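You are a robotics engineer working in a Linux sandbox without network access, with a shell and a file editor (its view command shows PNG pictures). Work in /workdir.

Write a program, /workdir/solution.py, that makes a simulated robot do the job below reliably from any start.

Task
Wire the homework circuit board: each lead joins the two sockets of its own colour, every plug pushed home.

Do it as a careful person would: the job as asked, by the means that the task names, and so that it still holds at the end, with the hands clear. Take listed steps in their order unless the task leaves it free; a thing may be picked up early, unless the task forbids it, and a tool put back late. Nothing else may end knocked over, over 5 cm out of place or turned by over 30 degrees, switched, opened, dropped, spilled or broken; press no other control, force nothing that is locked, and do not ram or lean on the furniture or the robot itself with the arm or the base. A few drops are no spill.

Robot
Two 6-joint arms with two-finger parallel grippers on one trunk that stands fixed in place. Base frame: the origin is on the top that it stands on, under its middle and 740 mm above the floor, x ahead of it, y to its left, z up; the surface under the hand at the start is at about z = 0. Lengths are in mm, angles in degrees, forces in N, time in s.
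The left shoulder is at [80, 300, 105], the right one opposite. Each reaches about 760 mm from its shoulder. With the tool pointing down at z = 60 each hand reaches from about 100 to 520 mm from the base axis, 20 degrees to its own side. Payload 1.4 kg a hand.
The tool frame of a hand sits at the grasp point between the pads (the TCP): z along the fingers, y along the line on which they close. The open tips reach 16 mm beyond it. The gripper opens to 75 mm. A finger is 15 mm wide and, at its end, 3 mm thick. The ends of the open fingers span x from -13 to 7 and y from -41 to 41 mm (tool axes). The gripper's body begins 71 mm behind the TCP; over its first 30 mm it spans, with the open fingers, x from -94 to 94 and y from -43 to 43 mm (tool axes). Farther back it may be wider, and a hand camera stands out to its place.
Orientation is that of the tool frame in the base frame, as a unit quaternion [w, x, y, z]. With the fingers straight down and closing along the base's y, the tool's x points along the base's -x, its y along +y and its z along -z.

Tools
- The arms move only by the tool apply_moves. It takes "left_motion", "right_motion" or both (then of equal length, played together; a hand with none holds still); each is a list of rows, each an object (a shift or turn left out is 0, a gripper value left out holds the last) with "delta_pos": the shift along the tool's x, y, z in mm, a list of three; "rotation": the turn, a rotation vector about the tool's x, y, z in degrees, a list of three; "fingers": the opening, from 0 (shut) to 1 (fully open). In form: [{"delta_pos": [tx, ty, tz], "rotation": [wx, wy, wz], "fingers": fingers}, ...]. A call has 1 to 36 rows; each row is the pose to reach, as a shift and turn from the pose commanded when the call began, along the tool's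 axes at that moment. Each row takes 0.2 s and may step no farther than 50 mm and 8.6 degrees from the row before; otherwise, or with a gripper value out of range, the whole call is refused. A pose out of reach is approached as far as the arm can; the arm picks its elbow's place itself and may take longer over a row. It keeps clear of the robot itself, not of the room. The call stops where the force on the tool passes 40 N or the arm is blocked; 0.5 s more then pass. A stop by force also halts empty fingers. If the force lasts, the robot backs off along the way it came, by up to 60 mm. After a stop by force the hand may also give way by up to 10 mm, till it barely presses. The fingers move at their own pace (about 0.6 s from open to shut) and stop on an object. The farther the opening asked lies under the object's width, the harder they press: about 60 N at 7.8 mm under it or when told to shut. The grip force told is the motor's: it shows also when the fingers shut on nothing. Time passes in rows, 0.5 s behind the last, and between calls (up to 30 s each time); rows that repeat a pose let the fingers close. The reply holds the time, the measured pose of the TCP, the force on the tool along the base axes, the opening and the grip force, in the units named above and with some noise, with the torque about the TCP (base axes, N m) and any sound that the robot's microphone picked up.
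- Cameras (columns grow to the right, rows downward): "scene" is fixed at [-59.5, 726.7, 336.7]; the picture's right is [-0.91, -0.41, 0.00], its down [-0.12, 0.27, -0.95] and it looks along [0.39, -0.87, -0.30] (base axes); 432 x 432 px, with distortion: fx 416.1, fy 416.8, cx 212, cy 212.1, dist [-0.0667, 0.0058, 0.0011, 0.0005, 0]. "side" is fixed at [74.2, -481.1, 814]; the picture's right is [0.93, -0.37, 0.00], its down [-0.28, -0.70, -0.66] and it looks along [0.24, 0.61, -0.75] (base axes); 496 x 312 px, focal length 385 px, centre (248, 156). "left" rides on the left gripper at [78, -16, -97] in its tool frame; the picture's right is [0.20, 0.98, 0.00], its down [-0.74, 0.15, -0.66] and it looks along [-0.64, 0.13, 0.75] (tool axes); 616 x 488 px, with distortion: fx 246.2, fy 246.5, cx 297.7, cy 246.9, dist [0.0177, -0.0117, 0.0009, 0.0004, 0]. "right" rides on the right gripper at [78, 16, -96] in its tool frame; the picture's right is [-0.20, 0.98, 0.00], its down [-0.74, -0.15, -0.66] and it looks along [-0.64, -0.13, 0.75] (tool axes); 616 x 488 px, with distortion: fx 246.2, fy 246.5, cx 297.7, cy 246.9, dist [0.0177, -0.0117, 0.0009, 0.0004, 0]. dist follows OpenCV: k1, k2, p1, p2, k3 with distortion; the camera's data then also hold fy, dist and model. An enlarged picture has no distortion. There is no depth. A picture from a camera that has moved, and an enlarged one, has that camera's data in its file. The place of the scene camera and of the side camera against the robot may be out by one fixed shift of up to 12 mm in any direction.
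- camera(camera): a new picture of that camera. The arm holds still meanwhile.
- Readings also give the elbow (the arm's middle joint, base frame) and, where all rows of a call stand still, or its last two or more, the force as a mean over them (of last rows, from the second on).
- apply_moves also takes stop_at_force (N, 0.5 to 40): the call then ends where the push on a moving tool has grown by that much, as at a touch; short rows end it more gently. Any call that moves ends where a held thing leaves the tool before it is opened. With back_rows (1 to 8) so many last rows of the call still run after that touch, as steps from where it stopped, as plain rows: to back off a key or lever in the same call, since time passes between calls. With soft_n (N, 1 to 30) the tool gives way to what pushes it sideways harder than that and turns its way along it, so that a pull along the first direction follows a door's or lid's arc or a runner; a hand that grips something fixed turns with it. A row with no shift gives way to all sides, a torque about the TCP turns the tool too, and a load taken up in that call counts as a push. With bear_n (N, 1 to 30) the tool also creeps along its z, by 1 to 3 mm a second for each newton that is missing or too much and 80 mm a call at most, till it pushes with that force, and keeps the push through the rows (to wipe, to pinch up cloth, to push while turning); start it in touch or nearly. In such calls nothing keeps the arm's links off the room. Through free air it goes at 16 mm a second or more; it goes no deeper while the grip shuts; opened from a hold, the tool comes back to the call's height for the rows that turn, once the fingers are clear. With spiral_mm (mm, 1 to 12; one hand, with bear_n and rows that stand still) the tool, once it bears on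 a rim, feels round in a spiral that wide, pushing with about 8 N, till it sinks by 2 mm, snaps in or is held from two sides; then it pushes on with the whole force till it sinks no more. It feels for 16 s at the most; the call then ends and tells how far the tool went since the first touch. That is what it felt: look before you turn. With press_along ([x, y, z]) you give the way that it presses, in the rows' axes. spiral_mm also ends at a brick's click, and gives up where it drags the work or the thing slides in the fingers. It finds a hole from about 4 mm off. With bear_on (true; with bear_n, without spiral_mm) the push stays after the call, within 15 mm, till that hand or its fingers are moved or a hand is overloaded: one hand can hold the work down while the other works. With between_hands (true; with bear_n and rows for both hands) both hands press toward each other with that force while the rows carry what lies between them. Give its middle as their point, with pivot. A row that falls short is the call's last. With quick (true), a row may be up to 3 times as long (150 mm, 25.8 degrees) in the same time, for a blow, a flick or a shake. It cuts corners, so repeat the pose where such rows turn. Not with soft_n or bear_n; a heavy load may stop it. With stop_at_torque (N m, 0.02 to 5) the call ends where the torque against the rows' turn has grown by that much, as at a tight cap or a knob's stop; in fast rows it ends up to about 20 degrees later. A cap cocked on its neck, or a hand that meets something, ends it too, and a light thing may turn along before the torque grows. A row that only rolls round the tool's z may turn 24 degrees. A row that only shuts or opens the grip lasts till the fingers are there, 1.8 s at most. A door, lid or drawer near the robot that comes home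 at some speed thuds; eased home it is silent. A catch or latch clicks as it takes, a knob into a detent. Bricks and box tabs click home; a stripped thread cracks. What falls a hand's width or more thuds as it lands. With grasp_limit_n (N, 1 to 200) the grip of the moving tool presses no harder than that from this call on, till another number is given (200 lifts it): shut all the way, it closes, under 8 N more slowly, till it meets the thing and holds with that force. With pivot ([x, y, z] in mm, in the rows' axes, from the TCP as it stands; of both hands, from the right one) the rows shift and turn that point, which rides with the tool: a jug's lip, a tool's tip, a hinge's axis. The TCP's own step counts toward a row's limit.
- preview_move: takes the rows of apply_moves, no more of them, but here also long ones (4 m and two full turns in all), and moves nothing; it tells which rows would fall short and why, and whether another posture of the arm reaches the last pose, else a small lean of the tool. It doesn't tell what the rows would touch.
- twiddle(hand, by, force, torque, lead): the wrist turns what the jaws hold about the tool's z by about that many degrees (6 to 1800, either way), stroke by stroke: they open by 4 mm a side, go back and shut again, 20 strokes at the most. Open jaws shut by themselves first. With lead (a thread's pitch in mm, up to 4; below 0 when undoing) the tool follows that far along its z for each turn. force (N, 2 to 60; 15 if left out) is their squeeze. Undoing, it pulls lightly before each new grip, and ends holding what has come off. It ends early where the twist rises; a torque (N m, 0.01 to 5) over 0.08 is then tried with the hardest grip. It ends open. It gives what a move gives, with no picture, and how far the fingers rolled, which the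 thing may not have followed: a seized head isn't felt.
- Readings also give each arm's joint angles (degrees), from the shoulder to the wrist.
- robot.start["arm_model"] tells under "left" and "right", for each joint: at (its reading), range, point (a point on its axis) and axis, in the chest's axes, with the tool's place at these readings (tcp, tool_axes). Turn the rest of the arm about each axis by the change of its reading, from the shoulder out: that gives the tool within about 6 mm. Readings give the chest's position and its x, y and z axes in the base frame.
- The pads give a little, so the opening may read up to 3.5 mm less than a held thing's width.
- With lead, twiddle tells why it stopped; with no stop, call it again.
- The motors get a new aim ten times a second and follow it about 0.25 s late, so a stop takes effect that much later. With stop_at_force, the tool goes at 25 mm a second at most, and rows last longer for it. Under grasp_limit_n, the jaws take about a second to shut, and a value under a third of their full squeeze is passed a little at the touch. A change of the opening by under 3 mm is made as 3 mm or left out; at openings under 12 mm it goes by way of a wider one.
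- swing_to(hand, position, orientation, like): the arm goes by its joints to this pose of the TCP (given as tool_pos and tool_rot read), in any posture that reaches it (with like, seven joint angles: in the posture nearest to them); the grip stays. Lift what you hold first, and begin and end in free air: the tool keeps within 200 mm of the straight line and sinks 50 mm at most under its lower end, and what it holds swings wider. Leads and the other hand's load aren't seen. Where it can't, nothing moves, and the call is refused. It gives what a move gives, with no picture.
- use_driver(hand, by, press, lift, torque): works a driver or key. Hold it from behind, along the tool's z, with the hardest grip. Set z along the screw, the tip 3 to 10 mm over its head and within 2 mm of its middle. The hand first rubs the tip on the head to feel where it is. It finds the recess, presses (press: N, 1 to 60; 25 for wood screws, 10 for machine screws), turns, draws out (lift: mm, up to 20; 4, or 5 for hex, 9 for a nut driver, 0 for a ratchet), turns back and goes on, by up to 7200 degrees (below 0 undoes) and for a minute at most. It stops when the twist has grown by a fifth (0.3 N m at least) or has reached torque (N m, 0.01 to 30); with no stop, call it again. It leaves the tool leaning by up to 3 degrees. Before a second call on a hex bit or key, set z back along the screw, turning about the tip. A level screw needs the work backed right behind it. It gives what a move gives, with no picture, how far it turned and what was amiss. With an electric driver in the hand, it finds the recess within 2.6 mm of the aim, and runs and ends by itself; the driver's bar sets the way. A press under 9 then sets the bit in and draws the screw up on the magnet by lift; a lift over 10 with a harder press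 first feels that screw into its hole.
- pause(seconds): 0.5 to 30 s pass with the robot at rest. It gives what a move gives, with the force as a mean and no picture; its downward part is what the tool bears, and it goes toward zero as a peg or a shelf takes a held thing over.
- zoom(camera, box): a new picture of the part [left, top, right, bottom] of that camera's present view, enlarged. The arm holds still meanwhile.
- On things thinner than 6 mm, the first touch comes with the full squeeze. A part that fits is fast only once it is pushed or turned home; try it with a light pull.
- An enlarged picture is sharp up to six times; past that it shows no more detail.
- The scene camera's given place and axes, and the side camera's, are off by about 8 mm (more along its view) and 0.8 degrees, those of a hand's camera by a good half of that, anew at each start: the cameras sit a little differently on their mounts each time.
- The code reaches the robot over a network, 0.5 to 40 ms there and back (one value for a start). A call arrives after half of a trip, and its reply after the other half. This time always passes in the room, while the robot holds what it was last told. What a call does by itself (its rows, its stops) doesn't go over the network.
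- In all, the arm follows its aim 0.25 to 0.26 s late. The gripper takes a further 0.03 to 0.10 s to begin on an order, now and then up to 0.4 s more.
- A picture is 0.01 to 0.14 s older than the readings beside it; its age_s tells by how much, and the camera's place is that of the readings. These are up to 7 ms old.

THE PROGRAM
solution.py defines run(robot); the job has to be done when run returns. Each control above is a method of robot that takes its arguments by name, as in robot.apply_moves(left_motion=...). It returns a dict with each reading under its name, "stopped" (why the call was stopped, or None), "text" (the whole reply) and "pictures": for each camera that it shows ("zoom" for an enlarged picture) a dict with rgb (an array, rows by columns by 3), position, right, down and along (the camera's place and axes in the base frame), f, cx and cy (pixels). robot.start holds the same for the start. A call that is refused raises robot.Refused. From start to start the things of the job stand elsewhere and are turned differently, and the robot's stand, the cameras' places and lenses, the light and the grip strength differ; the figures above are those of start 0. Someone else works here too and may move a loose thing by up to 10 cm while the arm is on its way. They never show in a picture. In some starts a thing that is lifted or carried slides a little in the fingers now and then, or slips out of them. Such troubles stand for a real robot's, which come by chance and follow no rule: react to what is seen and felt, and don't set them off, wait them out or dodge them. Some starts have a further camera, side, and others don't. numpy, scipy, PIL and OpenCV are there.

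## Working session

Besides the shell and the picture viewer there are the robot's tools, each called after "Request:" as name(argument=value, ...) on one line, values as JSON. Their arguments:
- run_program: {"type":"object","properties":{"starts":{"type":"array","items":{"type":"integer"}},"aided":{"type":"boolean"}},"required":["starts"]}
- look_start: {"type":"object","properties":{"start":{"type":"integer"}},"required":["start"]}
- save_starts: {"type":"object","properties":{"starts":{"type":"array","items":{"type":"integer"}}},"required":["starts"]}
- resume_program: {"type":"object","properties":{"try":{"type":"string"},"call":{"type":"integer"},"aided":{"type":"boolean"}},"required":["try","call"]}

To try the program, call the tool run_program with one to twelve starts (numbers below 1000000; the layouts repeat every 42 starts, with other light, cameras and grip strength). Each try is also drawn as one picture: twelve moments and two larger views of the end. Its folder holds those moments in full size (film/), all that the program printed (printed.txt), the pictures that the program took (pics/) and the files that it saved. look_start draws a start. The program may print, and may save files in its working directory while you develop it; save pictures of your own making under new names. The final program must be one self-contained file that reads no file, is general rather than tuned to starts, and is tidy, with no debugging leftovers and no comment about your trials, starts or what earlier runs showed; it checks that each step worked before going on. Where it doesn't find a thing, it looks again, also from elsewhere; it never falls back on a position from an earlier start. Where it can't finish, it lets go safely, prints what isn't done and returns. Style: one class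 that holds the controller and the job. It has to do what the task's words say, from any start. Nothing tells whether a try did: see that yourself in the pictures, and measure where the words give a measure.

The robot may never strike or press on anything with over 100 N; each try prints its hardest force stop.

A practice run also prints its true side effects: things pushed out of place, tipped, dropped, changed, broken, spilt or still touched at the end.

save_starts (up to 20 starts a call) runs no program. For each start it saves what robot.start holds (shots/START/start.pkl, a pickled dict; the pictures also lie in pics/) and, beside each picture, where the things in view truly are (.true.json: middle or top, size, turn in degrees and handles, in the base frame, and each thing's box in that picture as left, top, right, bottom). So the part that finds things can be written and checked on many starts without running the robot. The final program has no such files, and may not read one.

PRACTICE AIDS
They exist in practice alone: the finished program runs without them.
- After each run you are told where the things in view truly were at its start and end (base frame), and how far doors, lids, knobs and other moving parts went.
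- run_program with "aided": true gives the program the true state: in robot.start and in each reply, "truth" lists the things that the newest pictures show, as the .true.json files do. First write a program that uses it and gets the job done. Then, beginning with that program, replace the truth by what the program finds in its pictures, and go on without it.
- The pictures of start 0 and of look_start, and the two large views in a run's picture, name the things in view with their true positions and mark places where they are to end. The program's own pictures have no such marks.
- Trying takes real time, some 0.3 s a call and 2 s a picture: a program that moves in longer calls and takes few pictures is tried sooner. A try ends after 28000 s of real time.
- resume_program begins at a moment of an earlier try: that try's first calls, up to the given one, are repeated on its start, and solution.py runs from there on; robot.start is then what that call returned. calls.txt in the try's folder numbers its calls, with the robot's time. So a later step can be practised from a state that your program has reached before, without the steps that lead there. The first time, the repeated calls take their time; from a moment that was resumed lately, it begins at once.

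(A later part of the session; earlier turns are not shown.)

View /workdir/viz/end081.png

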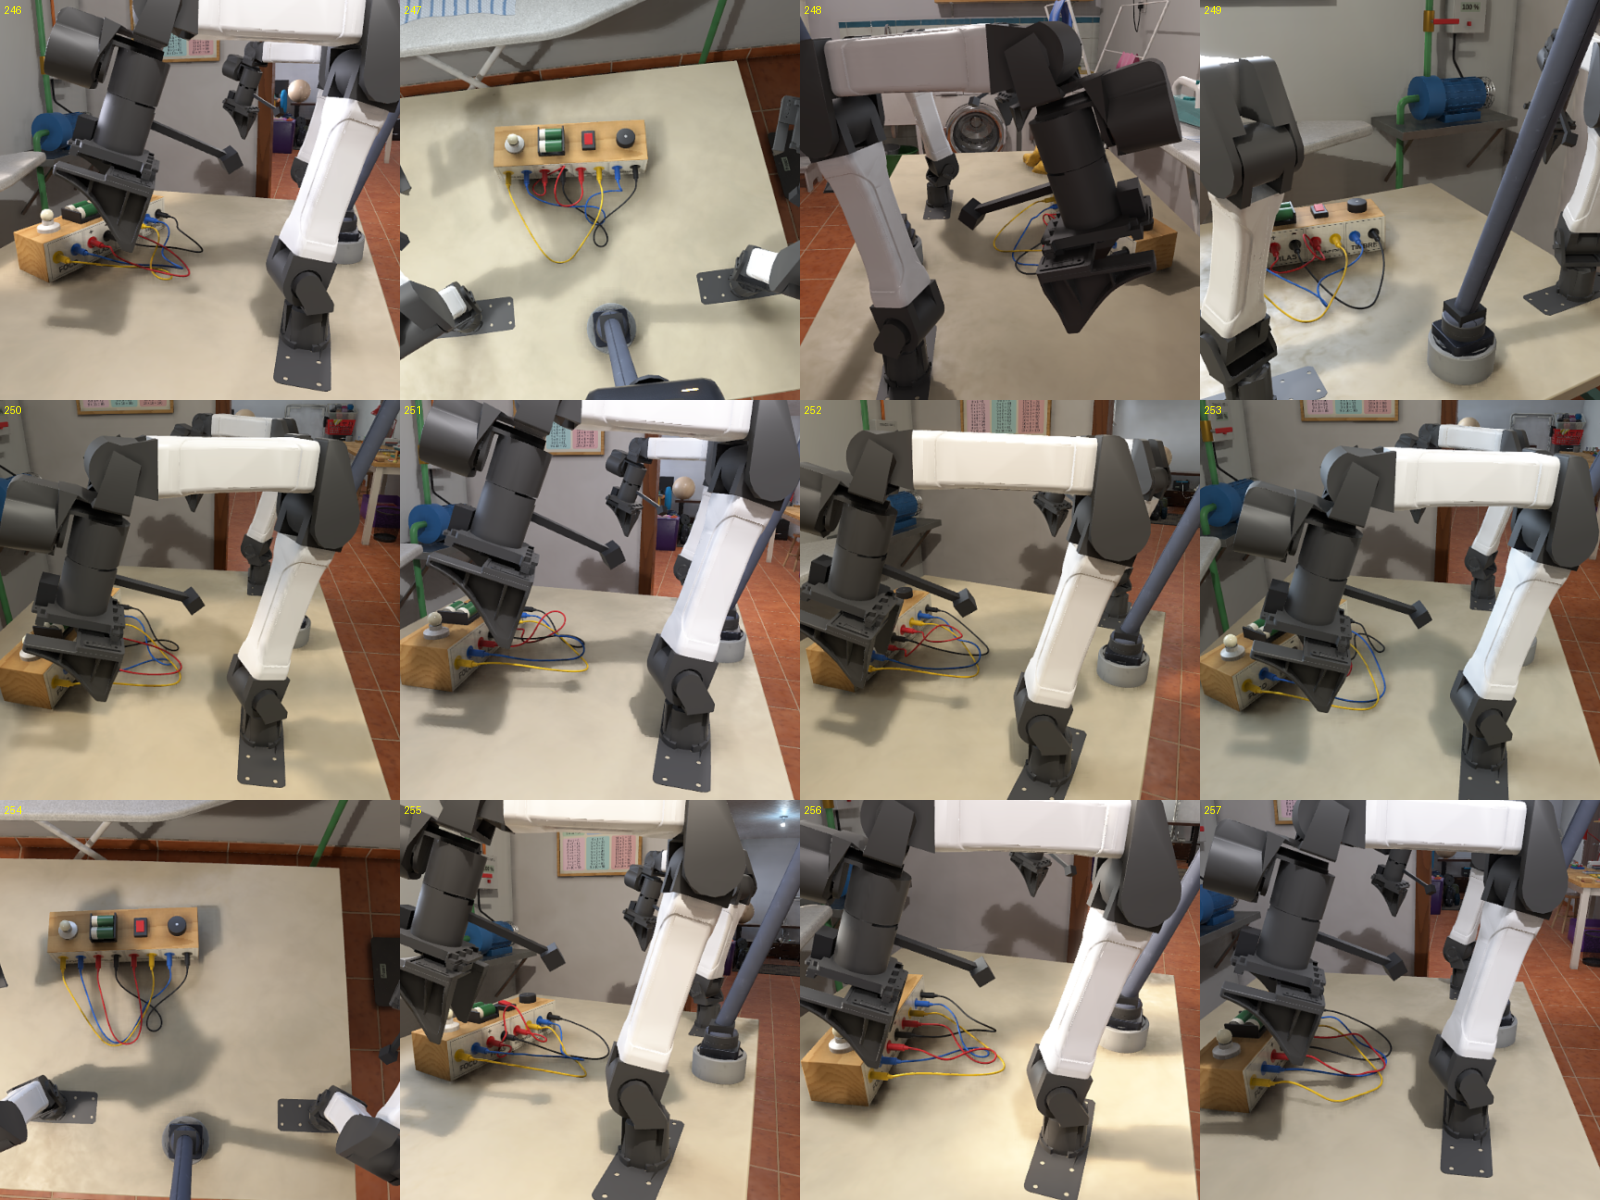

